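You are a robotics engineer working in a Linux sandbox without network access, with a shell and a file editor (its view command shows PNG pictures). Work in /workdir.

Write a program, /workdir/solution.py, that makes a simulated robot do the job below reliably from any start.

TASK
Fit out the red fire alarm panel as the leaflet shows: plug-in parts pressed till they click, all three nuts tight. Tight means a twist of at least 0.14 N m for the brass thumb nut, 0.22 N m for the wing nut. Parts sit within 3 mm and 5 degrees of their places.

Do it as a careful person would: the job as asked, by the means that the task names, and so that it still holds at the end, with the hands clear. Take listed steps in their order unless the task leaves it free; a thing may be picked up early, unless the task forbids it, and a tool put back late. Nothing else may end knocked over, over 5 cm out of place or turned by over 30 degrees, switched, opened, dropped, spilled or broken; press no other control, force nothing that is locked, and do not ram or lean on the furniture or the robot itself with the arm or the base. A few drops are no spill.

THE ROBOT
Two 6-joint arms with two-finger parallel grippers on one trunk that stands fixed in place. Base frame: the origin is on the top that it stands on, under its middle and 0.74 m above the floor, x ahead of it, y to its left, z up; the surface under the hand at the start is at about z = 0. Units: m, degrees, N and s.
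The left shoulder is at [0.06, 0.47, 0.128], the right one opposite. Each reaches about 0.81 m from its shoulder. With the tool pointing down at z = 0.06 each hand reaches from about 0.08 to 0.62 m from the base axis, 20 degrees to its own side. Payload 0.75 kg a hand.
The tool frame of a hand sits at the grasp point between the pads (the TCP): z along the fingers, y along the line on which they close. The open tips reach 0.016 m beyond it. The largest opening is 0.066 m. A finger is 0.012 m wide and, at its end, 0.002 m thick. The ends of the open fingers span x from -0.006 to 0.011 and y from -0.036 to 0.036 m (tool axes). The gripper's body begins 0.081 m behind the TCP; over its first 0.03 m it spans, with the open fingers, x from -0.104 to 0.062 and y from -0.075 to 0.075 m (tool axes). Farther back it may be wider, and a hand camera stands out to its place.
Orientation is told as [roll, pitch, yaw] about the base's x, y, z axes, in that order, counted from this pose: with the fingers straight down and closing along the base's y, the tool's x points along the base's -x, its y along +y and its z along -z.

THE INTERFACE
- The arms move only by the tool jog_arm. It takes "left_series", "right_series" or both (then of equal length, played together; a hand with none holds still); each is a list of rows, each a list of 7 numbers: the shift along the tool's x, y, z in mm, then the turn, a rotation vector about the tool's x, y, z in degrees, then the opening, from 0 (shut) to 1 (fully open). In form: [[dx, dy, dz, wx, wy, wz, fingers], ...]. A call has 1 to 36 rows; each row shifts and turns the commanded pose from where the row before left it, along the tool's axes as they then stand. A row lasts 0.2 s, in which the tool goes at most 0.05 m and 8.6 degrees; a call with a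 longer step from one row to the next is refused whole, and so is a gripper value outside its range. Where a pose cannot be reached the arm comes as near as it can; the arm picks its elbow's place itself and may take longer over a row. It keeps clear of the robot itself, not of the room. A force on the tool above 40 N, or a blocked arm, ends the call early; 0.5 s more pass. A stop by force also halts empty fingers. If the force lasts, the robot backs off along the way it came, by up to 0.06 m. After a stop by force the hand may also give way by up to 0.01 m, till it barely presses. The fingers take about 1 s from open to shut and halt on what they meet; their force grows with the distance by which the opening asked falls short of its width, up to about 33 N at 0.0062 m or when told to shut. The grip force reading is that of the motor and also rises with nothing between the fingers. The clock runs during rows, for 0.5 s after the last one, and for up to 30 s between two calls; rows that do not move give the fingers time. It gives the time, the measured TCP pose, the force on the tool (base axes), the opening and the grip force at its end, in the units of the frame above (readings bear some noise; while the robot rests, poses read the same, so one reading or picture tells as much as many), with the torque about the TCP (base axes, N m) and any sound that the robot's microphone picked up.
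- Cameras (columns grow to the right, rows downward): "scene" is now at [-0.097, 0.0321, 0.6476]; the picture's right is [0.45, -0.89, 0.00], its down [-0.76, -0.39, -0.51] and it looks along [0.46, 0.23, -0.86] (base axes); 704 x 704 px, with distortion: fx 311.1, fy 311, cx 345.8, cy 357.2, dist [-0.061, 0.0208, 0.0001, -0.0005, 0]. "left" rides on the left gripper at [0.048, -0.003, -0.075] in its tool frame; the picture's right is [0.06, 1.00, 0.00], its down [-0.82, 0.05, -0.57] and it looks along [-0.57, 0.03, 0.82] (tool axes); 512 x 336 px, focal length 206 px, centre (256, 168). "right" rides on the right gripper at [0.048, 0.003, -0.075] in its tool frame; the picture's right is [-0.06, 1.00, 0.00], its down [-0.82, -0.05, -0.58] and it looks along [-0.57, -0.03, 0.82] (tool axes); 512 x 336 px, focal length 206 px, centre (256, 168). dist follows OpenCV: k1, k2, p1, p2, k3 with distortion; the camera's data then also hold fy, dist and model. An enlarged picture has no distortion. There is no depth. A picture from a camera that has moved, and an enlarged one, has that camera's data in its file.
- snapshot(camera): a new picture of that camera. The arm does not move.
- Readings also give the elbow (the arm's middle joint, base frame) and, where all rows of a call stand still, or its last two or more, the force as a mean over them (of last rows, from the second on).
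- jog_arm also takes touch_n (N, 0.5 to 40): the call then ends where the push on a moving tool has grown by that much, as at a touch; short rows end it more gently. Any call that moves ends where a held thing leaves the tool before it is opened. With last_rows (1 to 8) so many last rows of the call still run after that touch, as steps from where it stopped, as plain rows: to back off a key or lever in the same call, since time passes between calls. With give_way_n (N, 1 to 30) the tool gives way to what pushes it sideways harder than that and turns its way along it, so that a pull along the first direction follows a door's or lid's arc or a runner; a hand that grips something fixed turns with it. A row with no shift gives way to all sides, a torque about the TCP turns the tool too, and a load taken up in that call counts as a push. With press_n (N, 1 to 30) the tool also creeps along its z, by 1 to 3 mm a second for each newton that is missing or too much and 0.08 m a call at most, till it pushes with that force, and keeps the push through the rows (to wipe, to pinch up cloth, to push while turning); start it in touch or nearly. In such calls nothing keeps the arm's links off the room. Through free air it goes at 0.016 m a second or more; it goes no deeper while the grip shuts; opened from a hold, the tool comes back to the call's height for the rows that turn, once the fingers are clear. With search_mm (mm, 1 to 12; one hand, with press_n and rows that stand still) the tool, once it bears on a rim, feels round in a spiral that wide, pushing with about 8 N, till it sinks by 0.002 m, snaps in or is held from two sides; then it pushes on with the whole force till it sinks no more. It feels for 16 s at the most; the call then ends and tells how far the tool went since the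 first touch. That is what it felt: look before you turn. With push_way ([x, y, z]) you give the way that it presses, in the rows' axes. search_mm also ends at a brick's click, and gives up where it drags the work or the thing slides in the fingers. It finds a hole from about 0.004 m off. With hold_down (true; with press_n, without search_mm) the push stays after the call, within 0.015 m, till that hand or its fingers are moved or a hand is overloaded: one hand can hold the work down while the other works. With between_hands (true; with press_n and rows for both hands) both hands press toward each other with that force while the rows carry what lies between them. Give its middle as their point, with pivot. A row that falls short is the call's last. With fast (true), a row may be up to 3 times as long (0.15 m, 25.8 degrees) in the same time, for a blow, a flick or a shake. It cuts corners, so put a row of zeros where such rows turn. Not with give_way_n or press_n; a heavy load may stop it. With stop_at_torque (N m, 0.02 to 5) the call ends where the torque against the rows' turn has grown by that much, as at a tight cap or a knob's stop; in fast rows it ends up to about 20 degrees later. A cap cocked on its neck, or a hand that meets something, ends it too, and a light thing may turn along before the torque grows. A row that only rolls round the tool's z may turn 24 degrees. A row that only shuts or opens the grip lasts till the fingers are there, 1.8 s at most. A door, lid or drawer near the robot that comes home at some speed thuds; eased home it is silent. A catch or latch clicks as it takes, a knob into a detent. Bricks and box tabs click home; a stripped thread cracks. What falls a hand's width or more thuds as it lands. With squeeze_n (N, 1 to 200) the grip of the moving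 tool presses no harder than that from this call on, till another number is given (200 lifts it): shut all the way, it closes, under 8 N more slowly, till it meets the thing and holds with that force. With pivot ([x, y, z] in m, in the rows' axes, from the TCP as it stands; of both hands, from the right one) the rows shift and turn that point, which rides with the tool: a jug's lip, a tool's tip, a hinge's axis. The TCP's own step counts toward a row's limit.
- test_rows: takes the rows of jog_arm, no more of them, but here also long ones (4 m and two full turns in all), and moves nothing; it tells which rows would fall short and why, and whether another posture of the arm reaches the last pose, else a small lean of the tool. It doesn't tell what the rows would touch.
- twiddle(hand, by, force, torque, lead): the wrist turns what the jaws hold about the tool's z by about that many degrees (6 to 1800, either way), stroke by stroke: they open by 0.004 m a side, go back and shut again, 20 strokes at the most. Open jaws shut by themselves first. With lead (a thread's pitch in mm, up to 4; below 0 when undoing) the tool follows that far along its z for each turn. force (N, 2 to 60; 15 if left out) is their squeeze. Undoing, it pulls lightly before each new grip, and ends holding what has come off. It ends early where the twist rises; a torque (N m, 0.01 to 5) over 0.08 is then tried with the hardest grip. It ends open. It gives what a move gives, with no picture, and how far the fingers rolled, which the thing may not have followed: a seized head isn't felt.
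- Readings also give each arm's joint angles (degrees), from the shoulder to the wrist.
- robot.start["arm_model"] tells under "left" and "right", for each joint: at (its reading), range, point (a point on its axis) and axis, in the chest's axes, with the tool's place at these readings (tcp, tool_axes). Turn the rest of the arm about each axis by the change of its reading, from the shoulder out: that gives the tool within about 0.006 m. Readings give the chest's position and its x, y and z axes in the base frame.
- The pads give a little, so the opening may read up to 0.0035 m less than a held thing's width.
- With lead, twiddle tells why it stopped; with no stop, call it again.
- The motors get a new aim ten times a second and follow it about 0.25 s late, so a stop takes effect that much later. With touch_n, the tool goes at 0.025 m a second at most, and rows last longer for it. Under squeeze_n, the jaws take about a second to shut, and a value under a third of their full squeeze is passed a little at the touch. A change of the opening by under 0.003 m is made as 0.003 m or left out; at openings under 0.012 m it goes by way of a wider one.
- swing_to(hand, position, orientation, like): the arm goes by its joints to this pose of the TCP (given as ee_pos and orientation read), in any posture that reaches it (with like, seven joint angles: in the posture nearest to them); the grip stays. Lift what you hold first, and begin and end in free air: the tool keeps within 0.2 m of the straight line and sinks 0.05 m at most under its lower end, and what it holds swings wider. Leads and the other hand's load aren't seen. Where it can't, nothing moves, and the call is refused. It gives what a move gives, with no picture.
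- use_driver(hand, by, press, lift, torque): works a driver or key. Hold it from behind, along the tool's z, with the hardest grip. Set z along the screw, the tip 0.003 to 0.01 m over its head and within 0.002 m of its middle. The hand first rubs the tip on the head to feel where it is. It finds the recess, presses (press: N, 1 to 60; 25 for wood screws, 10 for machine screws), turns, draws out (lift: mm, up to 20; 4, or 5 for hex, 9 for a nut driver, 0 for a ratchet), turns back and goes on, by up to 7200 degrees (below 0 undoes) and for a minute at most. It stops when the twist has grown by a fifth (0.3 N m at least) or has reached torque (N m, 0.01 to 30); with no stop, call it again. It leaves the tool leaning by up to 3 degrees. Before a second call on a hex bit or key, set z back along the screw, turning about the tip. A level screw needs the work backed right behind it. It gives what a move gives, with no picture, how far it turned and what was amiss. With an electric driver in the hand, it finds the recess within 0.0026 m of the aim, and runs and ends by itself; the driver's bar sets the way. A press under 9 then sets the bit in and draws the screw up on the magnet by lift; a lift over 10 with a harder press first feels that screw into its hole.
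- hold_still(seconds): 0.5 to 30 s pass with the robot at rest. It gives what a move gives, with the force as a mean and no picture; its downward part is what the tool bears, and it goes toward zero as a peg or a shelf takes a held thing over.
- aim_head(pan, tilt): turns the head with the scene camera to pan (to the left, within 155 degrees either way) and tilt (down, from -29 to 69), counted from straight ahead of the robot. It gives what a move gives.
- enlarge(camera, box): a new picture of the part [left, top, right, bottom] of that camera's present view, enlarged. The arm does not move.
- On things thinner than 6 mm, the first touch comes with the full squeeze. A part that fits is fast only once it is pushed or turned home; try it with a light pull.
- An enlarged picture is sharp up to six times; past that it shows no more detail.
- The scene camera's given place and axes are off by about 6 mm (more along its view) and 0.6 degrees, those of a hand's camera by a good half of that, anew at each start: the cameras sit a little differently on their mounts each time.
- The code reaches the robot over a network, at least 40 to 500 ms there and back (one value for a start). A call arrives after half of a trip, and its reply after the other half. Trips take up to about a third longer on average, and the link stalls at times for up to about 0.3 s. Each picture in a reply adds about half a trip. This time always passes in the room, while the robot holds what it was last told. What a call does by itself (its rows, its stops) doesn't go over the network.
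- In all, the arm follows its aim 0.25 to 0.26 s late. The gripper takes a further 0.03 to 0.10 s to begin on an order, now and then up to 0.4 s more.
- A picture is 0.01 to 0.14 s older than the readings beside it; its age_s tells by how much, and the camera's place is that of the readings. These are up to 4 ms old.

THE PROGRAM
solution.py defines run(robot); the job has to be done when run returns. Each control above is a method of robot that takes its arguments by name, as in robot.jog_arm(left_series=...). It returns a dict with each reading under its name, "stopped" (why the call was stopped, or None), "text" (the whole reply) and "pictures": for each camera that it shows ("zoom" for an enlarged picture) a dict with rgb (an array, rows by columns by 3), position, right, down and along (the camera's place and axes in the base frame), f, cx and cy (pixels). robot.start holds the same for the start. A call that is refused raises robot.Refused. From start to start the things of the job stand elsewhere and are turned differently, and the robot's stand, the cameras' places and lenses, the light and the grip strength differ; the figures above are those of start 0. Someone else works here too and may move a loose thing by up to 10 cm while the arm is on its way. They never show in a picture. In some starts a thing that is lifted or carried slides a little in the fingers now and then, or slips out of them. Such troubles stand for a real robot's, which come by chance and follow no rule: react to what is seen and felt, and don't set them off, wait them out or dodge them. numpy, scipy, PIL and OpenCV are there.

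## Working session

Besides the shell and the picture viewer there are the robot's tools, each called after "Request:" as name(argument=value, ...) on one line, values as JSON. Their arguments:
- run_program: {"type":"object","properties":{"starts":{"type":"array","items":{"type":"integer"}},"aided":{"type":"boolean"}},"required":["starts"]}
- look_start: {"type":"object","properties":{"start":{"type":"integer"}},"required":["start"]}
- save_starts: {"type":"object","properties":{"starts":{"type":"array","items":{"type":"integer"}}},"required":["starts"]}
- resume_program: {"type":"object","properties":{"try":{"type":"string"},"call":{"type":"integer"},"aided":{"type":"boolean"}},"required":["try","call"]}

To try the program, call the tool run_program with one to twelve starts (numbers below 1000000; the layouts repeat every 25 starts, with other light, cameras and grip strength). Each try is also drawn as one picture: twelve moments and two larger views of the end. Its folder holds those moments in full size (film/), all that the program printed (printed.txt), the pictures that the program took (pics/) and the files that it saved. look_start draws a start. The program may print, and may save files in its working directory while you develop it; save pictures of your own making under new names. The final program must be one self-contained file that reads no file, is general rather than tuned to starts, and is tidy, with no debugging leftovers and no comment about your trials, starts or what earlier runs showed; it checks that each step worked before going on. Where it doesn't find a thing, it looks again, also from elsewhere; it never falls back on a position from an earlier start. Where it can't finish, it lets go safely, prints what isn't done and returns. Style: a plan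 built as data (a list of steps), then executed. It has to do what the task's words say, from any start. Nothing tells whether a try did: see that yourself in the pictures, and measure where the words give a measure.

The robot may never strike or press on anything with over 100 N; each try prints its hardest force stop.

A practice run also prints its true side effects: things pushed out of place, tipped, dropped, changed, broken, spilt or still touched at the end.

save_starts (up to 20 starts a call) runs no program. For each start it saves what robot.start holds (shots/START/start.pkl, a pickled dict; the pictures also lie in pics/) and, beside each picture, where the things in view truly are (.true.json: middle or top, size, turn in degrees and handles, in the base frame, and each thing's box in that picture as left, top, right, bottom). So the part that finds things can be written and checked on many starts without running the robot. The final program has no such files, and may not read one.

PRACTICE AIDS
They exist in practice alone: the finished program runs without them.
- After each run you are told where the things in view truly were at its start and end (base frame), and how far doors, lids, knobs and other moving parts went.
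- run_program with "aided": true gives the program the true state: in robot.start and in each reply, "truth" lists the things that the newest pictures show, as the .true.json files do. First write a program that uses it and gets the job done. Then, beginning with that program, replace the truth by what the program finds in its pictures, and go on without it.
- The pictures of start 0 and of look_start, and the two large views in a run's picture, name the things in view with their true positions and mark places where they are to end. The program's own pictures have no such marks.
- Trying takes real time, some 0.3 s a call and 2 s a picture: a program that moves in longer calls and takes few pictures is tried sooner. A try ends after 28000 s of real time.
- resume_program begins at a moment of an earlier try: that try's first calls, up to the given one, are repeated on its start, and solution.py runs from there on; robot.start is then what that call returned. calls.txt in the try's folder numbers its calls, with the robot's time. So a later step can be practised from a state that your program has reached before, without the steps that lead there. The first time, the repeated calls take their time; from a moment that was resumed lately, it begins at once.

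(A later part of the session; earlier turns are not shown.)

Request:
run_program(starts=[0,1,2,3,4,5,6,7,8,9,10,11])

```text
start 0: the program ran to its end; ended at 850 s after 481 calls; force stops 0; side effects: none; picture: runs/018_start0/film.png
truly, at the start (base frame, m): red panel case middle [0.341, 0.292, 0.042], turned -89.0 degrees; main circuit board middle [0.233, 0.691, 0.028], turned -173.0 degrees; standby battery middle [0.483, 0.623, 0.031], turned -10.0 degrees; standby battery middle [0.517, 0.556, 0.031], turned -175.0 degrees; power supply middle [0.405, 0.517, 0.023], turned 86.0 degrees; yellow battery strap middle [0.492, 0.301, 0.006], turned -94.0 degrees; orange terminal plug middle [0.37, -0.095, 0.013], turned 48.0 degrees; blue terminal plug middle [0.502, 0.175, 0.007], turned 25.0 degrees; yellow terminal plug middle [0.136, 0.18, 0.007], turned -18.0 degrees; white terminal plug middle [0.211, 0.02, 0.013], turned -11.0 degrees; blue zone card middle [0.42, 0.063, 0.026], turned -90.0 degrees; blue zone card middle [0.42, 0.011, 0.026], turned -90.0 degrees; grey relay middle [0.275, 0.037, 0.014], turned 6.0 degrees; grey relay middle [0.419, -0.055, 0.014], turned -125.0 degrees; red fuse carrier middle [0.335, 0.099, 0.009], turned -27.0 degrees; red fuse carrier middle [0.347, -0.166, 0.005], turned -9.0 degrees
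truly, at the end (base frame, m): red panel case middle [0.341, 0.292, 0.042], turned -89.0 degrees; standby battery middle [0.276, 0.378, 0.037], turned -88.0 degrees; standby battery middle [0.28, 0.267, 0.037], turned 92.0 degrees; power supply middle [0.405, 0.517, 0.023], turned 86.0 degrees; yellow battery strap middle [0.278, 0.323, 0.065], turned 91.0 degrees; orange terminal plug middle [0.37, -0.095, 0.013], turned 48.0 degrees; blue terminal plug middle [0.502, 0.175, 0.007], turned 25.0 degrees; yellow terminal plug middle [0.136, 0.18, 0.007], turned -18.0 degrees; white terminal plug middle [0.211, 0.02, 0.013], turned -11.0 degrees; blue zone card middle [0.42, 0.063, 0.026], turned -90.0 degrees; blue zone card middle [0.42, 0.011, 0.026], turned -90.0 degrees; grey relay middle [0.275, 0.037, 0.014], turned 6.0 degrees; grey relay middle [0.419, -0.055, 0.014], turned -125.0 degrees; red fuse carrier middle [0.335, 0.099, 0.009], turned -27.0 degrees; red fuse carrier middle [0.347, -0.166, 0.005], turned -9.0 degrees; round buzzer middle [0.37, 0.008, 0.014], turned 47.0 degrees
Mishap: the fingers did not get round the wing nut.
Mishap: the fingers missed the wing nut.
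Mishap: the wing nut is not where it was.
Mishap: no way to handle the wing nut.
Mishap: the fingers missed the wing nut.
Mishap: the wing nut is not in its seat.
FAILED 19
cpu 87 s, 282 MB

start 1: the program ran to its end; ended at 802 s after 474 calls; force stops 0; side effects: none; picture: runs/018_start1/film.png
truly, at the start (base frame, m): red panel case middle [0.35, 0.03, 0.042], turned -90.0 degrees; main circuit board middle [0.175, 0.295, 0.024], turned -7.0 degrees; standby battery middle [0.421, 0.315, 0.031], turned 150.0 degrees; standby battery middle [0.437, 0.43, 0.031], turned 62.0 degrees; power supply middle [0.614, 0.333, 0.023], turned 4.0 degrees; yellow battery strap middle [0.204, -0.071, 0.006], turned -94.0 degrees; orange terminal plug middle [0.488, -0.323, 0.01], turned 1.0 degrees; blue terminal plug middle [0.122, 0.052, 0.007], turned 51.0 degrees; yellow terminal plug middle [0.13, -0.12, 0.007], turned -16.0 degrees; white terminal plug middle [0.465, -0.267, 0.013], turned -43.0 degrees; blue zone card middle [0.42, -0.187, 0.026], turned -90.0 degrees; blue zone card middle [0.42, -0.239, 0.026], turned -90.0 degrees; grey relay middle [0.148, -0.049, 0.008], turned 99.0 degrees; grey relay middle [0.184, -0.395, 0.008], turned -97.0 degrees; red fuse carrier middle [0.532, -0.233, 0.005], turned -18.0 degrees; red fuse carrier middle [0.467, -0.214, 0.011], turned -117.0 degrees
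truly, at the end (base frame, m): red panel case middle [0.349, 0.029, 0.042], turned -90.0 degrees; main circuit board middle [0.392, 0.049, 0.03], turned -91.0 degrees; standby battery middle [0.421, 0.315, 0.031], turned 150.0 degrees; standby battery middle [0.437, 0.43, 0.031], turned 62.0 degrees; power supply middle [0.614, 0.333, 0.023], turned 4.0 degrees; yellow battery strap middle [0.204, -0.071, 0.006], turned -94.0 degrees; orange terminal plug middle [0.488, -0.323, 0.01], turned 1.0 degrees; blue terminal plug middle [0.122, 0.052, 0.007], turned 51.0 degrees; yellow terminal plug middle [0.13, -0.12, 0.007], turned -16.0 degrees; white terminal plug middle [0.465, -0.267, 0.013], turned -43.0 degrees; blue zone card middle [0.385, 0.125, 0.038], turned 89.0 degrees; blue zone card middle [0.385, 0.09, 0.038], turned 89.0 degrees; grey relay middle [0.148, -0.049, 0.008], turned 99.0 degrees; grey relay middle [0.184, -0.395, 0.008], turned -97.0 degrees; red fuse carrier middle [0.532, -0.233, 0.005], turned -18.0 degrees; red fuse carrier middle [0.467, -0.214, 0.011], turned -117.0 degrees
cpu 52 s, 274 MB

start 2: the program ran to its end; ended at 716 s after 480 calls; force stops 0; side effects: none; picture: runs/018_start2/film.png
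truly, at the start (base frame, m): red panel case middle [0.336, 0.189, 0.042], turned -92.0 degrees; main circuit board middle [0.252, 0.566, 0.027], turned -93.0 degrees; standby battery middle [0.46, 0.545, 0.031], turned 85.0 degrees; standby battery middle [0.389, 0.448, 0.031], turned -96.0 degrees; power supply middle [0.163, 0.221, 0.023], turned -8.0 degrees; yellow battery strap middle [0.495, 0.218, 0.006], turned -88.0 degrees; orange terminal plug middle [0.51, -0.068, 0.007], turned 88.0 degrees; blue terminal plug middle [0.126, -0.152, 0.012], turned -138.0 degrees; yellow terminal plug middle [0.225, -0.096, 0.013], turned -63.0 degrees; white terminal plug middle [0.166, 0.094, 0.007], turned -169.0 degrees; blue zone card middle [0.342, -0.034, 0.026], turned -91.0 degrees; blue zone card middle [0.341, -0.086, 0.026], turned -91.0 degrees; grey relay middle [0.444, -0.077, 0.008], turned -15.0 degrees; grey relay middle [0.489, 0.094, 0.008], turned -36.0 degrees; red fuse carrier middle [0.489, 0.035, 0.005], turned -74.0 degrees; red fuse carrier middle [0.25, -0.052, 0.011], turned -17.0 degrees
truly, at the end (base frame, m): red panel case middle [0.339, 0.187, 0.042], turned -92.0 degrees; main circuit board middle [0.252, 0.566, 0.027], turned -93.0 degrees; standby battery middle [0.28, 0.277, 0.037], turned -92.0 degrees; standby battery middle [0.275, 0.167, 0.037], turned -92.0 degrees; power supply middle [0.163, 0.221, 0.023], turned -8.0 degrees; yellow battery strap middle [0.277, 0.222, 0.065], turned 88.0 degrees; orange terminal plug middle [0.51, -0.068, 0.007], turned 88.0 degrees; blue terminal plug middle [0.126, -0.152, 0.012], turned -138.0 degrees; yellow terminal plug middle [0.225, -0.096, 0.013], turned -63.0 degrees;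 white terminal plug middle [0.166, 0.094, 0.007], turned -169.0 degrees; blue zone card middle [0.342, -0.034, 0.026], turned -91.0 degrees; blue zone card middle [0.341, -0.086, 0.026], turned -91.0 degrees; grey relay middle [0.444, -0.077, 0.008], turned -15.0 degrees; grey relay middle [0.489, 0.094, 0.008], turned -36.0 degrees; red fuse carrier middle [0.489, 0.035, 0.005], turned -74.0 degrees; red fuse carrier middle [0.25, -0.052, 0.011], turned -17.0 degrees
Mishap: the left arm was stopped: stopped in row 1 (left hand): the held thing left the tool; the commanded pose is now the measured one.
Mishap: the fingers did not get round the wing nut.
cpu 47 s, 291 MB

start 3: the program ran to its end; ended at 616 s after 381 calls; force stops 0; side effects: none; picture: runs/018_start3/film.png
truly, at the start (base frame, m): red panel case middle [0.35, 0.13, 0.042], turned -90.0 degrees; main circuit board middle [0.296, 0.536, 0.028], turned 74.0 degrees; standby battery middle [0.577, 0.454, 0.031], turned -15.0 degrees; standby battery middle [0.443, 0.61, 0.031], turned 15.0 degrees; power supply middle [0.114, 0.315, 0.023], turned -152.0 degrees; yellow battery strap middle [0.505, 0.13, 0.006], turned -90.0 degrees; orange terminal plug middle [0.49, -0.26, 0.008], turned 79.0 degrees; blue terminal plug middle [0.148, -0.118, 0.007], turned 155.0 degrees; yellow terminal plug middle [0.195, -0.34, 0.007], turned 170.0 degrees; white terminal plug middle [0.354, -0.174, 0.013], turned -177.0 degrees; blue zone card middle [0.42, -0.087, 0.026], turned -90.0 degrees; blue zone card middle [0.42, -0.139, 0.026], turned -90.0 degrees; grey relay middle [0.346, -0.143, 0.014], turned 168.0 degrees; grey relay middle [0.155, -0.001, 0.008], turned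 -3.0 degrees; red fuse carrier middle [0.218, -0.062, 0.011], turned -155.0 degrees; red fuse carrier middle [0.305, -0.139, 0.011], turned 91.0 degrees
truly, at the end (base frame, m): red panel case middle [0.351, 0.13, 0.042], turned -90.0 degrees; main circuit board middle [0.296, 0.536, 0.028], turned 74.0 degrees; standby battery middle [0.288, 0.107, 0.037], turned -90.0 degrees; standby battery middle [0.288, 0.217, 0.037], turned -90.0 degrees; power supply middle [0.114, 0.315, 0.023], turned -152.0 degrees; yellow battery strap middle [0.289, 0.163, 0.065], turned -90.0 degrees; orange terminal plug middle [0.49, -0.26, 0.008], turned 79.0 degrees; blue terminal plug middle [0.148, -0.118, 0.007], turned 155.0 degrees; yellow terminal plug middle [0.195, -0.34, 0.007], turned 170.0 degrees; white terminal plug middle [0.354, -0.174, 0.013], turned -177.0 degrees; blue zone card middle [0.42, -0.087, 0.026], turned -90.0 degrees; blue zone card middle [0.42, -0.139, 0.026], turned -90.0 degrees; grey relay middle [0.346, -0.143, 0.014], turned 168.0 degrees; grey relay middle [0.155, -0.001, 0.008], turned -3.0 degrees; red fuse carrier middle [0.218, -0.062, 0.011], turned -155.0 degrees; red fuse carrier middle [0.305, -0.139, 0.011], turned 91.0 degrees
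cpu 40 s, 291 MB

start 4: the program ran to its end; ended at 588 s after 415 calls; force stops 0; side effects: none; picture: runs/018_start4/film.png
truly, at the start (base frame, m): red panel case middle [0.35, -0.02, 0.042], turned -90.0 degrees; main circuit board middle [0.068, 0.238, 0.023], turned -168.0 degrees; standby battery middle [0.576, 0.309, 0.031], turned -113.0 degrees; standby battery middle [0.464, 0.353, 0.031], turned 53.0 degrees; power supply middle [0.301, 0.368, 0.023], turned -142.0 degrees; yellow battery strap middle [0.498, 0.04, 0.006], turned -92.0 degrees; orange terminal plug middle [0.127, -0.149, 0.007], turned -26.0 degrees; blue terminal plug middle [0.47, -0.231, 0.013], turned -90.0 degrees; yellow terminal plug middle [0.375, -0.378, 0.013], turned -58.0 degrees; white terminal plug middle [0.275, -0.487, 0.007], turned -118.0 degrees; blue zone card middle [0.42, -0.237, 0.026], turned -90.0 degrees; blue zone card middle [0.42, -0.289, 0.026], turned -90.0 degrees; grey relay middle [0.34, -0.507, 0.008], turned 93.0 degrees; grey relay middle [0.334, -0.46, 0.008], turned -95.0 degrees; red fuse carrier middle [0.167, -0.069, 0.005], turned -38.0 degrees; red fuse carrier middle [0.526, -0.319, 0.005], turned 35.0 degrees
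truly, at the end (base frame, m): red panel case middle [0.349, -0.02, 0.042], turned -90.0 degrees; main circuit board middle [0.393, 0.0, 0.03], turned -90.0 degrees; standby battery middle [0.576, 0.309, 0.031], turned -113.0 degrees; standby battery middle [0.464, 0.353, 0.031], turned 53.0 degrees; power supply middle [0.301, 0.368, 0.023], turned -142.0 degrees; yellow battery strap middle [0.498, 0.04, 0.006], turned -92.0 degrees; orange terminal plug middle [0.127, -0.149, 0.007], turned -26.0 degrees; blue terminal plug middle [0.429, 0.019, 0.029], turned -89.0 degrees; yellow terminal plug middle [0.375, -0.378, 0.013], turned -58.0 degrees; white terminal plug middle [0.429, -0.057, 0.029], turned -90.0 degrees; blue zone card middle [0.42, -0.237, 0.026], turned -90.0 degrees; blue zone card middle [0.42, -0.289, 0.026], turned -90.0 degrees; grey relay middle [0.34, -0.507, 0.008], turned 93.0 degrees; grey relay middle [0.334, -0.46, 0.008], turned -95.0 degrees; red fuse carrier middle [0.167, -0.069, 0.005], turned -38.0 degrees; red fuse carrier middle [0.526, -0.319, 0.005], turned 35.0 degrees
cpu 67 s, 276 MB

start 5: the program ran to its end; ended at 861 s after 584 calls; force stops 0; side effects: none; picture: runs/018_start5/film.png
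truly, at the start (base frame, m): red panel case middle [0.343, -0.008, 0.042], turned -90.0 degrees; main circuit board middle [0.158, 0.296, 0.024], turned -11.0 degrees; standby battery middle [0.501, 0.345, 0.031], turned 179.0 degrees; standby battery middle [0.49, 0.183, 0.031], turned -88.0 degrees; power supply middle [0.382, 0.336, 0.023], turned 170.0 degrees; yellow battery strap middle [0.501, -0.068, 0.006], turned -90.0 degrees; orange terminal plug middle [0.287, -0.251, 0.013], turned -75.0 degrees; blue terminal plug middle [0.462, -0.24, 0.013], turned 81.0 degrees; yellow terminal plug middle [0.148, -0.079, 0.007], turned -89.0 degrees; white terminal plug middle [0.321, -0.48, 0.007], turned -123.0 degrees; blue zone card middle [0.42, -0.237, 0.026], turned -90.0 degrees; blue zone card middle [0.42, -0.289, 0.026], turned -90.0 degrees; grey relay middle [0.105, -0.087, 0.008], turned -19.0 degrees; grey relay middle [0.213, -0.34, 0.014], turned 177.0 degrees; red fuse carrier middle [0.533, -0.301, 0.005], turned 154.0 degrees; red fuse carrier middle [0.165, -0.324, 0.005], turned -43.0 degrees
truly, at the end (base frame, m): red panel case middle [0.343, -0.008, 0.042], turned -90.0 degrees; main circuit board middle [0.158, 0.296, 0.024], turned -11.0 degrees; standby battery middle [0.281, 0.08, 0.037], turned 90.0 degrees; standby battery middle [0.281, -0.03, 0.037], turned -90.0 degrees; power supply middle [0.382, 0.336, 0.023], turned 170.0 degrees; yellow battery strap middle [0.281, 0.024, 0.065], turned -90.0 degrees; orange terminal plug middle [0.288, -0.251, 0.013], turned -75.0 degrees; blue terminal plug middle [0.462, -0.24, 0.013], turned 81.0 degrees; yellow terminal plug middle [0.148, -0.079, 0.007], turned -89.0 degrees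; white terminal plug middle [0.321, -0.48, 0.007], turned -123.0 degrees; blue zone card middle [0.42, -0.237, 0.026], turned -90.0 degrees; blue zone card middle [0.42, -0.289, 0.026], turned -90.0 degrees; grey relay middle [0.105, -0.087, 0.008], turned -19.0 degrees; grey relay middle [0.213, -0.34, 0.014], turned 177.0 degrees; red fuse carrier middle [0.533, -0.301, 0.005], turned 154.0 degrees; red fuse carrier middle [0.165, -0.324, 0.005], turned -43.0 degrees
Mishap: the strap is not where it was.
Mishap: the right arm was stopped: stopped in row 6 (right hand): the held thing left the tool; the commanded pose is now the measured one.
Mishap: no way to handle the wing nut.
Mishap: no way to handle the wing nut.
Mishap: no way to handle the wing nut.
cpu 96 s, 274 MB

start 6: the program ran to its end; ended at 519 s after 383 calls; force stops 0; side effects: none; picture: runs/018_start6/film.png
truly, at the start (base frame, m): red panel case middle [0.35, -0.02, 0.042], turned -90.0 degrees; main circuit board middle [0.223, 0.291, 0.029], turned -118.0 degrees; standby battery middle [0.405, 0.402, 0.031], turned -25.0 degrees; standby battery middle [0.583, 0.345, 0.031], turned 25.0 degrees; power supply middle [0.391, 0.223, 0.023], turned 102.0 degrees; yellow battery strap middle [0.548, 0.249, 0.006], turned 173.0 degrees; orange terminal plug middle [0.421, -0.388, 0.013], turned 114.0 degrees; blue terminal plug middle [0.428, -0.321, 0.013], turned -41.0 degrees; yellow terminal plug middle [0.136, -0.312, 0.007], turned 44.0 degrees; white terminal plug middle [0.641, -0.395, 0.007], turned 158.0 degrees; blue zone card middle [0.42, -0.237, 0.026], turned -90.0 degrees; blue zone card middle [0.42, -0.289, 0.026], turned -90.0 degrees;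 grey relay middle [0.182, 0.053, 0.008], turned 57.0 degrees; grey relay middle [0.467, -0.473, 0.008], turned -135.0 degrees; red fuse carrier middle [0.437, -0.203, 0.009], turned -177.0 degrees; red fuse carrier middle [0.175, -0.098, 0.005], turned 110.0 degrees
truly, at the end (base frame, m): red panel case middle [0.35, -0.02, 0.042], turned -90.0 degrees; main circuit board middle [0.223, 0.291, 0.029], turned -118.0 degrees; standby battery middle [0.288, 0.067, 0.037], turned -90.0 degrees; standby battery middle [0.288, -0.043, 0.037], turned -90.0 degrees; power supply middle [0.391, 0.223, 0.023], turned 102.0 degrees; yellow battery strap middle [0.289, 0.012, 0.065], turned 90.0 degrees; orange terminal plug middle [0.421, -0.388, 0.013], turned 114.0 degrees; blue terminal plug middle [0.428, -0.321, 0.013], turned -41.0 degrees; yellow terminal plug middle [0.136, -0.312, 0.007], turned 44.0 degrees; white terminal plug middle [0.641, -0.395, 0.007], turned 158.0 degrees; blue zone card middle [0.42, -0.237, 0.026], turned -90.0 degrees; blue zone card middle [0.42, -0.289, 0.026], turned -90.0 degrees; grey relay middle [0.182, 0.053, 0.008], turned 57.0 degrees; grey relay middle [0.467, -0.473, 0.008], turned -135.0 degrees; red fuse carrier middle [0.437, -0.203, 0.009], turned -177.0 degrees; red fuse carrier middle [0.175, -0.098, 0.005], turned 110.0 degrees
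cpu 36 s, 274 MB

start 7: the program ran to its end; ended at 427 s after 289 calls; force stops 0; side effects: none; picture: runs/018_start7/film.png
truly, at the start (base frame, m): red panel case middle [0.34, 0.285, 0.042], turned -94.0 degrees; main circuit board middle [0.188, 0.654, 0.029], turned 55.0 degrees; standby battery middle [0.436, 0.607, 0.031], turned -14.0 degrees; standby battery middle [0.466, 0.68, 0.031], turned 154.0 degrees; power supply middle [0.382, 0.528, 0.023], turned -74.0 degrees; yellow battery strap middle [0.501, 0.299, 0.006], turned -87.0 degrees; orange terminal plug middle [0.392, -0.122, 0.013], turned -59.0 degrees; blue terminal plug middle [0.366, 0.063, 0.013], turned -83.0 degrees; yellow terminal plug middle [0.501, 0.064, 0.007], turned 18.0 degrees; white terminal plug middle [0.347, -0.101, 0.013], turned 54.0 degrees; blue zone card middle [0.415, 0.044, 0.026], turned -90.0 degrees; blue zone card middle [0.415, -0.008, 0.026], turned -90.0 degrees; grey relay middle [0.456, 0.079, 0.012], turned 90.0 degrees; grey relay middle [0.142, 0.173, 0.008], turned -92.0 degrees; red fuse carrier middle [0.11, 0.088, 0.005], turned -12.0 degrees; red fuse carrier middle [0.125, 0.231, 0.005], turned -87.0 degrees
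truly, at the end (base frame, m): red panel case middle [0.34, 0.285, 0.042], turned -94.0 degrees; main circuit board middle [0.383, 0.302, 0.03], turned -94.0 degrees; standby battery middle [0.436, 0.607, 0.031], turned -14.0 degrees; standby battery middle [0.466, 0.68, 0.031], turned 154.0 degrees; power supply middle [0.384, 0.164, 0.029], turned 86.0 degrees; yellow battery strap middle [0.501, 0.299, 0.006], turned -87.0 degrees; orange terminal plug middle [0.393, -0.122, 0.013], turned -59.0 degrees; blue terminal plug middle [0.366, 0.062, 0.013], turned -83.0 degrees; yellow terminal plug middle [0.501, 0.064, 0.007], turned 18.0 degrees; white terminal plug middle [0.347, -0.101, 0.013], turned 54.0 degrees; blue zone card middle [0.378, 0.345, 0.038], turned 86.0 degrees; grey relay middle [0.457, 0.079, 0.011], turned 91.0 degrees; grey relay middle [0.142, 0.173, 0.008], turned -92.0 degrees; red fuse carrier middle [0.11, 0.088, 0.005], turned -12.0 degrees; red fuse carrier middle [0.125, 0.231, 0.005], turned -87.0 degrees; round buzzer middle [0.159, 0.325, 0.008], turned 17.0 degrees
cpu 44 s, 279 MB

start 8: the program ran to its end; ended at 580 s after 427 calls; force stops 0; side effects: none; picture: runs/018_start8/film.png
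truly, at the start (base frame, m): red panel case middle [0.211, 0.194, 0.042], turned -85.0 degrees; main circuit board middle [0.384, 0.564, 0.014], turned 76.0 degrees; standby battery middle [0.398, 0.383, 0.031], turned 108.0 degrees; standby battery middle [0.579, 0.499, 0.031], turned 66.0 degrees; power supply middle [0.427, 0.203, 0.023], turned 7.0 degrees; yellow battery strap middle [0.497, 0.137, 0.006], turned -90.0 degrees; orange terminal plug middle [0.128, -0.041, 0.007], turned 124.0 degrees; blue terminal plug middle [0.459, 0.025, 0.007], turned -14.0 degrees; yellow terminal plug middle [0.417, -0.265, 0.007], turned 158.0 degrees; white terminal plug middle [0.119, -0.19, 0.007], turned -46.0 degrees; blue zone card middle [0.42, -0.037, 0.026], turned -90.0 degrees; blue zone card middle [0.42, -0.089, 0.026], turned -90.0 degrees; grey relay middle [0.522, -0.264, 0.008], turned -74.0 degrees; grey relay middle [0.265, 0.006, 0.011], turned 90.0 degrees; red fuse carrier middle [0.266, -0.105, 0.011], turned 82.0 degrees; red fuse carrier middle [0.168, 0.003, 0.005], turned -89.0 degrees
truly, at the end (base frame, m): red panel case middle [0.211, 0.194, 0.042], turned -85.0 degrees; main circuit board middle [0.384, 0.564, 0.014], turned 76.0 degrees; standby battery middle [0.141, 0.276, 0.037], turned 95.0 degrees; standby battery middle [0.151, 0.165, 0.037], turned -84.0 degrees; power supply middle [0.427, 0.203, 0.023], turned 7.0 degrees; yellow battery strap middle [0.146, 0.221, 0.065], turned -85.0 degrees; orange terminal plug middle [0.128, -0.041, 0.007], turned 124.0 degrees; blue terminal plug middle [0.459, 0.025, 0.007], turned -14.0 degrees; yellow terminal plug middle [0.417, -0.265, 0.007], turned 158.0 degrees; white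 terminal plug middle [0.119, -0.19, 0.007], turned -46.0 degrees; blue zone card middle [0.42, -0.037, 0.026], turned -90.0 degrees; blue zone card middle [0.42, -0.089, 0.026], turned -90.0 degrees; grey relay middle [0.522, -0.264, 0.008], turned -74.0 degrees; grey relay middle [0.265, 0.006, 0.011], turned 90.0 degrees; red fuse carrier middle [0.266, -0.105, 0.011], turned 82.0 degrees; red fuse carrier middle [0.168, 0.003, 0.005], turned -89.0 degrees
Mishap: the fingers missed the wing nut.
cpu 52 s, 280 MB

start 9: the program ran to its end; ended at 486 s after 313 calls; force stops 0; side effects: none; picture: runs/018_start9/film.png
truly, at the start (base frame, m): red panel case middle [0.336, 0.285, 0.042], turned -95.0 degrees; main circuit board middle [0.224, 0.711, 0.026], turned 53.0 degrees; standby battery middle [0.435, 0.687, 0.031], turned 85.0 degrees; standby battery middle [0.522, 0.589, 0.031], turned 103.0 degrees; power supply middle [0.449, 0.555, 0.023], turned -1.0 degrees; yellow battery strap middle [0.505, 0.28, 0.006], turned -90.0 degrees; orange terminal plug middle [0.449, -0.019, 0.013], turned -30.0 degrees; blue terminal plug middle [0.283, 0.053, 0.013], turned -152.0 degrees; yellow terminal plug middle [0.445, -0.162, 0.007], turned -111.0 degrees; white terminal plug middle [0.16, 0.065, 0.007], turned 78.0 degrees; blue zone card middle [0.42, 0.063, 0.026], turned -90.0 degrees; blue zone card middle [0.42, 0.011, 0.026], turned -90.0 degrees; grey relay middle [0.102, 0.321, 0.008], turned 51.0 degrees; grey relay middle [0.598, 0.034, 0.008], turned -102.0 degrees; red fuse carrier middle [0.402, -0.15, 0.005], turned 105.0 degrees; red fuse carrier middle [0.537, -0.01, 0.005], turned -6.0 degrees
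truly, at the end (base frame, m): red panel case middle [0.336, 0.285, 0.042], turned -95.0 degrees; standby battery middle [0.282, 0.378, 0.037], turned -95.0 degrees; standby battery middle [0.272, 0.269, 0.037], turned -95.0 degrees; yellow battery strap middle [0.277, 0.322, 0.065], turned 85.0 degrees; orange terminal plug middle [0.449, -0.019, 0.013], turned -30.0 degrees; blue terminal plug middle [0.283, 0.053, 0.013], turned -152.0 degrees; yellow terminal plug middle [0.445, -0.162, 0.007], turned -111.0 degrees; white terminal plug middle [0.16, 0.065, 0.007], turned 78.0 degrees; blue zone card middle [0.42, 0.063, 0.026], turned -90.0 degrees; blue zone card middle [0.42, 0.011, 0.026], turned -90.0 degrees; grey relay middle [0.102, 0.321, 0.008], turned 51.0 degrees; grey relay middle [0.598, 0.034, 0.008], turned -102.0 degrees; red fuse carrier middle [0.402, -0.15, 0.005], turned 105.0 degrees; red fuse carrier middle [0.537, -0.01, 0.005], turned -6.0 degrees; round buzzer middle [0.502, 0.158, 0.008], turned -136.0 degrees; wing nut middle [0.238, -0.102, 0.014], turned -72.0 degrees
Mishap: the fingers missed the wing nut.
Mishap: no way to handle the wing nut.
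Mishap: no way to handle the wing nut.
Mishap: no way to handle the wing nut.
Mishap: no way to handle the wing nut.
Mishap: no way to handle the wing nut.
FAILED 19
cpu 90 s, 274 MB

start 10: the program ran to its end; ended at 781 s after 560 calls; force stops 0; side effects: none; picture: runs/018_start10/film.png
truly, at the start (base frame, m): red panel case middle [0.334, -0.01, 0.042], turned -88.0 degrees; main circuit board middle [0.275, 0.333, 0.029], turned -92.0 degrees; standby battery middle [0.153, 0.284, 0.031], turned 132.0 degrees; standby battery middle [0.525, 0.401, 0.031], turned -41.0 degrees; power supply middle [0.403, 0.207, 0.023], turned 105.0 degrees; yellow battery strap middle [0.497, 0.058, 0.006], turned -83.0 degrees; orange terminal plug middle [0.285, -0.215, 0.013], turned 31.0 degrees; blue terminal plug middle [0.331, -0.407, 0.018], turned -78.0 degrees; yellow terminal plug middle [0.106, -0.102, 0.007], turned -122.0 degrees; white terminal plug middle [0.347, -0.471, 0.007], turned 124.0 degrees; blue zone card middle [0.42, -0.237, 0.026], turned -90.0 degrees; blue zone card middle [0.42, -0.289, 0.026], turned -90.0 degrees; grey relay middle [0.174, -0.009, 0.008], turned 169.0 degrees; grey relay middle [0.308, -0.42, 0.014], turned -87.0 degrees; red fuse carrier middle [0.049, -0.18, 0.005], turned 58.0 degrees; red fuse carrier middle [0.065, -0.318, 0.005], turned -155.0 degrees
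truly, at the end (base frame, m): red panel case middle [0.334, -0.01, 0.042], turned -88.0 degrees; main circuit board middle [0.275, 0.333, 0.029], turned -92.0 degrees; standby battery middle [0.197, 0.243, 0.024], turned 151.0 degrees; standby battery middle [0.269, 0.075, 0.037], turned -88.0 degrees; power supply middle [0.403, 0.207, 0.023], turned 105.0 degrees; yellow battery strap middle [0.27, 0.022, 0.062], turned -89.0 degrees; orange terminal plug middle [0.285, -0.215, 0.013], turned 31.0 degrees; blue terminal plug middle [0.331, -0.407, 0.018], turned -78.0 degrees; yellow terminal plug middle [0.106, -0.102, 0.007], turned -122.0 degrees; white terminal plug middle [0.347, -0.471, 0.007], turned 124.0 degrees; blue zone card middle [0.42, -0.237, 0.026], turned -90.0 degrees; blue zone card middle [0.42, -0.289, 0.026], turned -90.0 degrees; grey relay middle [0.174, -0.009, 0.008], turned 169.0 degrees; grey relay middle [0.308, -0.42, 0.014], turned -87.0 degrees; red fuse carrier middle [0.049, -0.18, 0.005], turned 58.0 degrees; red fuse carrier middle [0.065, -0.318, 0.005], turned -155.0 degrees
Mishap: the left arm was stopped: stopped in row 8 (left hand): the held thing left the tool; the commanded pose is now the measured one.
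Mishap: the battery is not where it was.
Mishap: no way to handle the battery.
Mishap: no way to handle the battery.
Mishap: no way to handle the battery.
Mishap: the battery is not where it was.
FAILED 17
Mishap: the strap is not in its seat.
Mishap: no way to handle the strap.
Mishap: the strap is not where it was.
Mishap: the strap is not where it was.
Mishap: the strap is not where it was.
Mishap: the strap is not where it was.
FAILED 18
Mishap: the fingers missed the wing nut.
Mishap: the wing nut is not where it was.
Mishap: no place for the wing nut.
Mishap: no place for the wing nut.
Mishap: no place for the wing nut.
Mishap: no place for the wing nut.
FAILED 19
cpu 153 s, 280 MB

start 11: the program ran to its end; ended at 664 s after 472 calls; force stops 0; side effects: none; picture: runs/018_start11/film.png
truly, at the start (base frame, m): red panel case middle [0.35, 0.03, 0.042], turned -90.0 degrees; main circuit board middle [0.253, 0.321, 0.029], turned 151.0 degrees; standby battery middle [0.522, 0.314, 0.031], turned -68.0 degrees; standby battery middle [0.423, 0.512, 0.031], turned 67.0 degrees; power supply middle [0.144, 0.057, 0.023], turned 173.0 degrees; yellow battery strap middle [0.499, -0.018, 0.006], turned -95.0 degrees; orange terminal plug middle [0.159, -0.212, 0.007], turned 33.0 degrees; blue terminal plug middle [0.562, -0.264, 0.007], turned 132.0 degrees; yellow terminal plug middle [0.32, -0.229, 0.013], turned -103.0 degrees; white terminal plug middle [0.465, -0.409, 0.007], turned 101.0 degrees; blue zone card middle [0.42, -0.187, 0.026], turned -90.0 degrees; blue zone card middle [0.42, -0.239, 0.026], turned -90.0 degrees; grey relay middle [0.459, -0.356, 0.014], turned 21.0 degrees; grey relay middle [0.142, -0.276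, 0.008], turned 104.0 degrees; red fuse carrier middle [0.199, 0.008, 0.005], turned -21.0 degrees; red fuse carrier middle [0.139, -0.128, 0.005], turned -29.0 degrees
truly, at the end (base frame, m): red panel case middle [0.35, 0.03, 0.042], turned -90.0 degrees; main circuit board middle [0.253, 0.321, 0.029], turned 151.0 degrees; standby battery middle [0.288, 0.117, 0.037], turned -90.0 degrees; standby battery middle [0.288, 0.007, 0.037], turned 90.0 degrees; power supply middle [0.144, 0.057, 0.023], turned 173.0 degrees; yellow battery strap middle [0.289, 0.062, 0.065], turned -90.0 degrees; orange terminal plug middle [0.159, -0.212, 0.007], turned 33.0 degrees; blue terminal plug middle [0.562, -0.264, 0.007], turned 132.0 degrees; yellow terminal plug middle [0.32, -0.229, 0.013], turned -103.0 degrees; white terminal plug middle [0.465, -0.409, 0.007], turned 101.0 degrees; blue zone card middle [0.42, -0.187, 0.026], turned -90.0 degrees; blue zone card middle [0.42, -0.239, 0.026], turned -90.0 degrees; grey relay middle [0.459, -0.356, 0.014], turned 21.0 degrees; grey relay middle [0.142, -0.276, 0.008], turned 104.0 degrees; red fuse carrier middle [0.199, 0.008, 0.005], turned -21.0 degrees; red fuse carrier middle [0.139, -0.128, 0.005], turned -29.0 degrees
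Mishap: the fingers did not get round the strap.
Mishap: the wing nut is not where it was.
Mishap: the fingers missed the wing nut.
Mishap: the wing nut is not where it was.
cpu 70 s, 287 MB
```

```bash
cd /workdir && awk '/STEP 19/{f=1} f' runs/018_start6/trace.txt | grep -v "swing\| n=" | cut -c1-190 | head -150
```

```text
STEP 19 wing nut 0.0233s
 route wing nut l seat  cost inf w=35.5 cpu 27
 * examine
  sight #68 [0.55, 0.55, 0.55] [-3.5  2.6  4.3 -0.7 -0.7  0.3] at [ 306.4 -417.6   11.9] low 4.2
 route wing nut r seat  cost 3.1 w=35.5 cpu 28
 * pick
  sight #69 [0.58, 0.58, 0.58] [-0.  -0.8  2.3  1.   1.6  1.5] at [ 306.4 -418.3   14.2] low 6.4
  sight #70 [0.57, 0.57, 0.57] [ 0.1  0.1 -0.1  1.4  0.4 -0.1] at [ 306.5 -418.2   14.1] low 5.9
   grip 0 -> 34.7 31.1 moved [-0.   0.   0.1 -0.   0.1 -0. ] 
  held #71 [0.7] [ 0.9  0.1 -0.9  0.2 -1.1  0.4] o=34.7
 route wing nut r seat  cost 1.2 w=35.5 cpu 28
 * insert
  held #72 [0.69] [ 0.1  0.1  0.  -1.1 -0.5 -0.4] o=34.7
  panel #72 [(0.61, 520), (0.63, 243)] [-0.9  0.  -0.6 -0.1 -0.1  0.1]
  held #73 [0.66] [ 0.1  0.  -0.1 -0.5  0.3 -0.2] o=34.7
  panel #73 [(0.59, 849), (0.62, 435)] [ 0.1 -0.1 -0.1 -0.  -0.  -0. ]
  held #74 [0.64] [ 0.2  0.1 -0.3  0.5  0.7  1.1] o=34.7
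  entered h 6.4 tilt 45
  let go [-1.4 -0.1  0.   0.2 -0.2 -1. ]
   grip 42 -> 42.7 0.1 moved [-0.  -0.1 -0.   0.1 -0.  -0. ] 
 * tighten
  panel #75 [(0.73, 167), (0.93, 16)] [ 0.1 -0.6  0.5  0.1  0.1 -0.2]
  seated #75 [0.68] [ 0.2 -0.4  6.1] -0.6 lean [0.3]
   roll 0.5 q6=-153.8 tw=0.05 lag=-0.0 o=42.7 d=[ 0.1 -0.2  0.4] 
   grip 0 -> 13.9 31.3 moved [ 0.1  0.4 -0.8 -0.  -0.1 -0.4] 
   roll 318.1 q6=163.8 tw=0.02 lag=0.7 o=13.8 d=[-1.  -0.7 -1.2] 
   grip 43 -> 42.8 0.0 moved [-0.1  0.1 -0.1  0.1  0.1  0. ] 
  panel #76 [(0.6, 275), (0.43, 116)] [ 0.8 -0.5  0.1 -0.1  0.2  0.3]
  seated #76 [0.74] [ 0.  -0.2  5.6] 1.9 lean [0.2]
   roll -182.5 q6=-18.0 tw=0.02 lag=-0.6 o=42.8 d=[-0.3  0.7  0.1] 
   grip 0 -> 13.9 31.0 moved [ 1.4 -0.3 -0.2 -0.1 -0.2  0. ] 
   roll 183.0 q6=163.9 tw=0.06 lag=0.7 o=13.0 d=[-3.3  3.3 -1.4] 
   grip 43 -> 43.0 0.1 moved [-0.1  0.1  0.   0.  -0.  -0. ] 
  panel #77 [(0.59, 270), (0.42, 116)] [-0.   0.1  0.3 -0.   0.  -0.2]
  seated #77 [0.38, 0.67, 0.57, 0.66] [ 0.4 -0.4  5.3] 22.4 lean [0.1, 0.2, 0.4, 0.1]
   roll -202.5 q6=-38.0 tw=-0.02 lag=-0.6 o=43.0 d=[-0.   0.7  0.1] 
   grip 0 -> 13.8 30.7 moved [ 0.6  1.1 -0.5  0.1 -0.   0.1] 
   roll 202.9 q6=164.0 tw=0.08 lag=0.5 o=13.0 d=[-3.8  1.8 -1.2] 
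   grip 43 -> 43.0 0.0 moved [-0.   0.1 -0.1  0.  -0.   0.1] 
  panel #78 [(0.57, 273), (0.39, 118)] [ 0.1 -0.3 -0.  -0.  -0.   0. ]
  seated #78 [0.35, 0.67, 0.53, 0.58] [ 0.4 -0.4  5.1] 22.1 lean [0.1, 0.2, 0.5, 0.4]
   roll -202.3 q6=-37.8 tw=-0.04 lag=-0.5 o=43.0 d=[-0.   0.5 -0.1] 
   grip 0 -> 13.8 30.5 moved [ 0.8  1.6 -0.3  0.5 -0.2  0. ] 
   roll 202.9 q6=164.1 tw=0.09 lag=0.7 o=13.0 d=[-4.2  2.6 -1.6] 
   grip 43 -> 43.0 0.1 moved [ 0.1 -0.1  0.2  0.  -0.   0.3] 
  panel #79 [(0.59, 276), (0.47, 132)] [ 0.1  0.3 -0.2 -0.   0.   0.1]
  seated #79 [0.27, 0.66, 0.48, 0.57] [ 0.4 -0.6  4.6] 21.8 lean [0.3, 0.2, 0.4, 0.3]
   roll -201.8 q6=-36.9 tw=-0.00 lag=-0.7 o=43.0 d=[ 0.3 -1.  -0.2] 
   grip 0 -> 13.9 30.8 moved [ 1.5 -1.   0.1 -0.5 -0.3  0.2] 
   roll 202.4 q6=164.1 tw=0.09 lag=0.5 o=13.0 d=[-4.5  2.5 -0.5] 
   grip 43 -> 43.0 0.1 moved [-0.3 -0.8 -0.1 -0.3  0.2 -0. ] 
  panel #80 [(0.58, 274), (0.47, 130)] [ 0.  -0.1 -0.2  0.   0.  -0.1]
  seated #80 [0.33, 0.62, 0.54, 0.51] [ 0.3 -0.6  4.1] 22.3 lean [0.2, 0.2, 0.4, 0.4]
   roll -202.5 q6=-37.9 tw=-0.05 lag=-0.5 o=43.0 d=[0.7 0.1 0.3] 
   grip 0 -> 13.8 31.1 moved [ 2.8 -0.2  0.1 -0.3 -0.2 -0. ] 
   !! stopped in row 11 (left hand): the torque grew by the amount asked; the commanded pose is now the measured one [] [281.8  11.7  94.8] [-64.2  33.7  66.   -1.   81.8 100.4]
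   roll 202.8 q6=100.4 tw=-0.08 lag=0.0 o=13.8 d=[-10.3   0.8  -0.1] 
   roll 1.5 q6=101.1 tw=0.07 lag=0.8 o=13.8 d=[-0.   0.1 -0. ] 
   roll 1.5 q6=102.2 tw=0.10 lag=1.2 o=13.8 d=[-0.1  0.   0. ] 
   roll 1.5 q6=103.7 tw=0.10 lag=1.2 o=13.8 d=[0.  0.2 0. ] 
   roll 1.5 q6=105.0 tw=0.11 lag=1.3 o=13.8 d=[-0.   0.1  0. ] 
   roll 1.5 q6=106.7 tw=0.12 lag=1.2 o=13.8 d=[0.  0.1 0. ] 
   roll 1.5 q6=108.4 tw=0.11 lag=0.9 o=13.8 d=[-0.   0.1 -0.1] 
   roll 56.2 q6=164.1 tw=0.04 lag=1.5 o=13.8 d=[ 2.3  4.5 -0.1] 
   grip 43 -> 42.7 0.1 moved [-0.  -0.   0.1  0.  -0.   0.3] 
  panel #81 [(0.58, 288), (0.46, 139)] [ 0.  -0.   0.3  0.1 -0.1  0.2]
  seated #81 [0.7] [ 0.1 -0.1  2.8] 3.4 lean [0.2]
   roll -183.4 q6=-19.1 tw=-0.00 lag=-0.2 o=42.7 d=[-0.7  0.2  0.4] 
   grip 0 -> 13.3 30.7 moved [ 1.4 -0.6 -0.3 -0.2 -0.1  0.4] 
   roll 184.3 q6=164.2 tw=0.05 lag=0.6 o=13.0 d=[-3.4  3.6 -1.1] 
   grip 43 -> 43.0 0.0 moved [ 0.1 -0.1  0.2  0.  -0.   0.3] 
  panel #82 [(0.57, 267), (0.44, 129)] [-0.   0.1 -0.2 -0.1  0.  -0.1]
  seated #82 [0.34, 0.64, 0.64, 0.59] [ 0.1 -0.4  2.6] 24.0 lean [0.2, 0.2, 0.2, 0.3]
   roll -203.6 q6=-38.7 tw=0.00 lag=-0.7 o=43.0 d=[0.5 0.1 0.6] 
   grip 0 -> 13.9 31.1 moved [ 1.3  0.1 -0.7 -0.2 -0.1  0.1] 
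   roll 204.1 q6=164.2 tw=0.08 lag=0.3 o=13.0 d=[-4.2  2.2 -0.7] 
   grip 43 -> 43.0 0.2 moved [ 0.1 -0.1  0.2 -0.1 -0.1 -0. ] 
  panel #83 [(0.57, 270), (0.46, 126)] [ 0.1 -0.2  0.1  0.  -0.   0. ]
  seated #83 [0.32, 0.62, 0.35, 0.6] [ 0.2 -0.3  2.1] 22.5 lean [0.4, 0.2, 0.0, 0.2]
   roll -202.5 q6=-37.7 tw=0.02 lag=-0.5 o=43.0 d=[ 0.3  0.2 -0.2] 
   grip 0 -> 13.8 31.3 moved [ 0.8 -0.3  1.6  0.  -0.1  0. ] 
   roll 202.7 q6=163.9 tw=0.03 lag=0.4 o=13.0 d=[-3.7  1.8 -0.8] 
   grip 43 -> 43.0 0.0 moved [ 0.  -0.1  0.2  0.  -0.   0. ] 
  panel #84 [(0.58, 271), (0.46, 127)] [ 0.  -0.4  0.1  0.  -0.  -0. ]
  seated #84 [0.33, 0.65, 0.37, 0.36] [ 0.3 -0.2  1.6] 21.7 lean [0.2, 0.1, 0.5, 0.1]
   roll -202.1 q6=-38.0 tw=-0.05 lag=-0.3 o=43.0 d=[-0.3  0.5  0.2] 
   grip 0 -> 13.8 31.1 moved [ 0.7  1.2 -0.4  0.2 -0.   0.2] 
   roll 180.0 q6=141.2 tw=0.11 lag=0.6 o=13.0 d=[-5.5  2.4 -5.2] 
   roll 23.5 q6=164.8 tw=0.08 lag=0.4 o=13.0 d=[ 1.   0.5 -0.1] 
   grip 43 -> 43.0 0.0 moved [ 2.5  1.2  0.2 -0.  -0.1  0.2] 
  panel #85 [(0.58, 260), (0.37, 131)] [-0.2  0.1  0.  -0.1  0.  -0.1]
  seated #85 [0.43, 0.55, 0.62, 0.39] [ 0.3 -0.1  0.8] 23.7 lean [0.4, 0.4, 0.0, 0.4]
   roll -203.6 q6=-38.6 tw=-0.03 lag=-0.3 o=43.0 d=[-2.6 -1.   0.6] 
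   grip 0 -> 13.9 30.4 moved [ 0.7 -0.6  0.3 -0.1 -0.3  0.1] 
   roll 180.0 q6=141.1 tw=0.02 lag=0.1 o=13.6 d=[-4.2  2.2 -1.5] 
   roll 23.6 q6=164.2 tw=0.06 lag=0.6 o=13.0 d=[ 1.3 -0.7 -0. ] 
   grip 43 -> 43.0 0.0 moved [ 0.1 -0.   0.2 -0.1 -0.1 -0. ] 
  panel #86 [(0.55, 259), (0.39, 127)] [ 0.1 -0.2  0.1 -0.  -0.1 -0. ]
  seated #86 [0.28, 0.4, 0.61, 0.28] [ 0.5 -0.2  0.7] 22.7 lean [0.3, 0.3, 0.2, 0.1]
   roll -202.4 q6=-37.9 tw=-0.02 lag=-0.3 o=43.0 d=[ 0.6 -0.2  1.8] 
   grip 0 -> 13.9 31.3 moved [ 1.8  0.4  0.3 -0.4 -0.1  0.3] 
   !! stopped in row 22 (left hand): the torque grew by the amount asked; the commanded pose is now the measured one [] [286.2  11.3  89.8] [-63.8  33.5  67.4  -0.9  79.4  64.5]
   roll 180.0 q6=64.5 tw=-0.12 lag=0.0 o=13.1 d=[-4.9  0.  -0.7] 
   roll 1.5 q6=64.7 tw=0.19 lag=1.3 o=13.0 d=[-0. -0.  0.] 
   roll 1.5 q6=65.8 tw=0.24 lag=1.6 o=13.1 d=[-0.1  0.   0. ] 
   roll 1.5 q6=67.6 tw=0.23 lag=1.3 o=13.1 d=[-0. -0. -0.] 
   roll 1.5 q6=69.0 tw=0.21 lag=1.5 o=13.1 d=[-0.1 -0.  -0. ] 
   roll 1.5 q6=70.2 tw=0.24 lag=1.7 o=13.1 d=[-0.1  0.   0. ] 
   roll 1.5 q6=71.5 tw=0.31 lag=2.0 o=13.1 d=[-0.   0.1  0. ] 
   roll 1.5 q6=72.9 tw=0.32 lag=2.0 o=13.1 d=[-0.1  0.  -0. ] 
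   roll 1.5 q6=74.7 tw=0.27 lag=1.8 o=13.2 d=[-0. -0.  0.] 
   roll 1.5 q6=76.1 tw=0.30 lag=1.9 o=13.2 d=[-0.4  0.2 -0. ] 
   roll 1.5 q6=77.8 tw=0.24 lag=1.6 o=13.3 d=[-0.1 -0.   0. ] 
   roll 1.5 q6=79.3 tw=0.29 lag=1.7 o=13.4 d=[ 0.   0.1 -0. ] 
   roll 1.5 q6=81.0 tw=0.20 lag=1.4 o=13.4 d=[-0.1 -0.1  0. ] 
   roll 1.5 q6=82.0 tw=0.27 lag=2.0 o=13.5 d=[-0.1  0.1  0. ] 
   roll 1.5 q6=83.5 tw=0.29 lag=2.0 o=13.6 d=[ 0.   0.1 -0. ] 
   roll 1.5 q6=85.0 tw=0.31 lag=1.9 o=13.8 d=[-0.  -0.  -0.1] 
   roll 1.5 q6=86.4 tw=0.34 lag=2.0 o=13.8 d=[-0.1 -0.   0. ] 
   roll 1.5 q6=87.7 tw=0.38 lag=2.2 o=13.8 d=[0.  0.1 0. ] 
   roll 1.5 q6=89.3 tw=0.39 lag=2.1 o=13.8 d=[-0. -0. -0.] 
   roll 1.5 q6=90.9 tw=0.41 lag=2.0 o=13.8 d=[0.  0.1 0. ] 
   grip 43 -> 42.7 0.0 moved [-0.  -0.   0.1  0.  -0.   0. ] 
```

```bash
cd /workdir && grep -h HEARD runs/018_start*/trace.txt | sed 's/[0-9.]*$//' | sed 's/[0-9]\+\.[0-9]*/N/g' | sort | uniq -c; awk '/STEP 19/{f=1} f' runs/018_start0/trace.txt | grep -v "swing\| n=\| roll " | cut -c1-170 | head -90
```

```text
      8    HEARD [('heard', 'snap')] 
STEP 19 wing nut 0.0334s
 route wing nut l seat  cost inf w=35.5 cpu 38
 * examine
  sight #68 [0.65, 0.64, 0.25, 0.56] [-0.6 -0.1  0.6 -0.9  3.8 -0.8] at [602.    1.6   8.3] low 0.7
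 route wing nut l station askew cost 30.6 w=34.0 cpu 41
 * pick
  sight #69 [0.63, 0.63, 0.63, 0.53] [-0.6  0.1  0.3 -0.2  0.2 -0.1] at [601.4   1.6   8.6] low 1.0
  sight #70 [0.63, 0.58] [-0.   0.   0.   0.   0.1 -0.2] at [601.4   1.6   8.6] low 1.0
TROUBLE the fingers did not get round the wing nut #70 [0.63, 0.58]
 * recover
 route wing nut r station askew cost 30.4 w=34.0 cpu 42
 * pick
  sight #71 [0.25, 0.71, 0.71, 0.44] [ 3.5  0.8  2.5  1.3  0.5 -0.4] at [604.9   2.4  11.2] low 3.7
  sight #72 [0.69, 0.3] [-0.1 -0.3  0.2 -0.1  0.2  0.2] at [604.8   2.1  11.4] low 3.9
   grip 0 -> 10.6 32.8 moved [-0.3 -0.  -0.3  0.   0.1 -0. ] 
 route wing nut r station askew cost 6.8 w=13.0 cpu 43
 * set_down
  let go [ 0.   0.  -0.9  0.5 -0.2 -0.1]
   grip 20 -> 20.5 0.1 moved [ 0.2 -0.1 -0.  -0.   0.   0.1] 
 route wing nut l seat  cost 3.1 w=35.5 cpu 44
 * examine
  sight #76 [0.19, 0.65, 0.31] [ -5.8  13.   -1.  -14.   -5.   -0.4] at [155.3 -47.3   6.5] low -1.0
 route wing nut l station  cost 6.7 w=35.5 cpu 45
 * pick
  sight #77 [0.72, 0.72, 0.72] [ 0.9  0.4  0.8 -3.4 -0.8  1.7] at [156.2 -47.    7.3] low -0.2
  sight #78 [0.62] [-0.7 -0.4 -0.7  0.2  0.3 -0.4] at [155.5 -47.3   6.6] low -0.9
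   !! stopped in row 2 (left hand): the held thing left the tool; the commanded pose is now the measured one [] [162.9 -46.9  26.3] [-64.1  41.5  75.  -44.4  70.1 115.3]
   grip 0 -> 0.0 25.8 moved [ 2.  -1.6  7.5 -0.8 -1.   0.2] stopped in row 2 (left hand): the held thing left the tool; the commanded pose is now the measured one
   grip 42 -> 42.2 0.0 moved [ 0.1 -0.2  0.2  0.  -0.   0. ] 
TROUBLE the fingers missed the wing nut #78 [0.62]
 * recover
 route wing nut l seat  cost 6.8 w=35.5 cpu 46
 * examine
TROUBLE the wing nut is not where it was #80 [0.13, 0.13, 0.12, 0.12]
 * recover
 * survey
 survey #90 missing []
 route wing nut r station  cost 12.0 w=35.5 cpu 58
 * examine
  sight #92 [0.65, 0.65, 0.65] [ 1.7 -2.4  0.7  2.6  0.3  0.8] at [127.1 -67.9   7. ] low 0.9
 route wing nut r station  cost 12.6 w=35.5 cpu 60
 * pick
  sight #93 [0.7, 0.7, 0.69] [-1.3  0.3  1.5  0.7  0.7  0.1] at [125.8 -67.6   8.5] low 2.2
  sight #94 [0.73] [-0.1  0.1  0.5 -0.6 -0.9 -0.4] at [125.7 -67.6   8.9] low 2.8
   grip 0 -> 34.7 32.7 moved [ 0.1  0.1  0.   0.  -0.1  0. ] 
  held #95 [0.66] [-0.4 -0.2  0.9  0.4  1.   0.1] o=34.7
 route wing nut r station  cost 5.4 w=35.5 cpu 61
 * set_down
  held #96 [0.62] [-0.1  0.1  0.2  0.4  0.4 -0.3] o=34.7
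  let go [ 0.   0.   2.2  0.1 -0.1  0.1]
   grip 42 -> 42.6 0.0 moved [-0.6  1.4  0.5  0.3  0.  -0.1] 
 route wing nut l station  cost inf w=35.5 cpu 63
 * examine
  sight #98 [0.73, 0.72, 0.73] [0.8 0.4 0.7 0.3 0.6 0.2] at [160.9 -59.9   6.8] low 0.6
 route wing nut r station  cost 12.3 w=35.5 cpu 65
 * pick
  sight #99 [0.73, 0.73, 0.73] [-0.9 -0.1  1.9 -0.2 -0.1 -0.5] at [160.  -60.    8.7] low 2.6
  sight #100 [0.69] [-0.1  0.  -0.1 -0.3 -0.1 -0. ] at [159.9 -60.    8.6] low 2.6
   grip 0 -> 34.7 32.9 moved [-0.1 -0.3 -0.4  0.   0.   0. ] 
  held #101 [0.61] [-0.7  0.   1.4  0.5  0.5 -0.6] o=34.7
 route wing nut r station  cost 11.4 w=35.5 cpu 67
 * set_down
  held #102 [0.7] [ 0.8  0.1 -1.2  0.5  0.3  0.2] o=34.7
  let go [ 0.   0.   2.4  0.2  0.1 -0.2]
   grip 42 -> 42.6 0.0 moved [ 0.2  0.2  0.2 -0.  -0.1 -0.1] 
 route wing nut r station  cost 8.2 w=35.5 cpu 68
 * examine
  sight #104 [0.67, 0.67, 0.67] [-1.  -0.7  1.7 -0.2  0.5  0.1] at [ 179.3 -159.5    7.8] low 1.6
TROUBLE no way to handle the wing nut #104 [0.67, 0.67, 0.67]
 * recover
 * survey
 survey #114 missing []
 route wing nut l station  cost inf w=35.5 cpu 80
 * examine
  sight #116 [0.67, 0.67, 0.67] [ 3.7 -2.   0.2  1.1 -0.9  0.2] at [ 179.7 -160.5    8.1] low 1.9
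 route wing nut r station  cost 8.3 w=35.5 cpu 81
 * pick
  sight #117 [0.68, 0.68, 0.68] [ 0.7  0.8 -1.  -0.8 -0.3  0. ] at [ 180.3 -159.7    7. ] low 1.0
  sight #118 [0.65] [ 0.4  0.   0.3 -0.  -0.1 -0. ] at [ 180.7 -159.7    7.3] low 1.3
   grip 0 -> 34.7 32.6 moved [ 0.1  0.  -0.1  0.  -0.1 -0.1] 
  held #119 [0.69] [ 0.5 -0.  -0.2 -0.7  0.   0.3] o=34.7
 route wing nut r station  cost 5.9 w=35.5 cpu 83
 * set_down
  held #120 [0.74] [ 0.   0.  -0.   0.  -0.1 -0. ] o=34.7
  let go [  0.    0.    6.  -12.8 -22.3  -0.3]
   grip 42 -> 42.6 0.0 moved [ 0.1 -0.1  0.1 -0.   0.   0.1] 
 route wing nut l seat  cost 1.0 w=35.5 cpu 83
 * examine
  sight #122 [0.68, 0.68, 0.68, 0.67] [-2.4  2.9  0.  -0.   0.  -0.9] at [140.3 -58.5   9.1] low 0.0
 route wing nut l seat  cost 0.9 w=35.5 cpu 84
```

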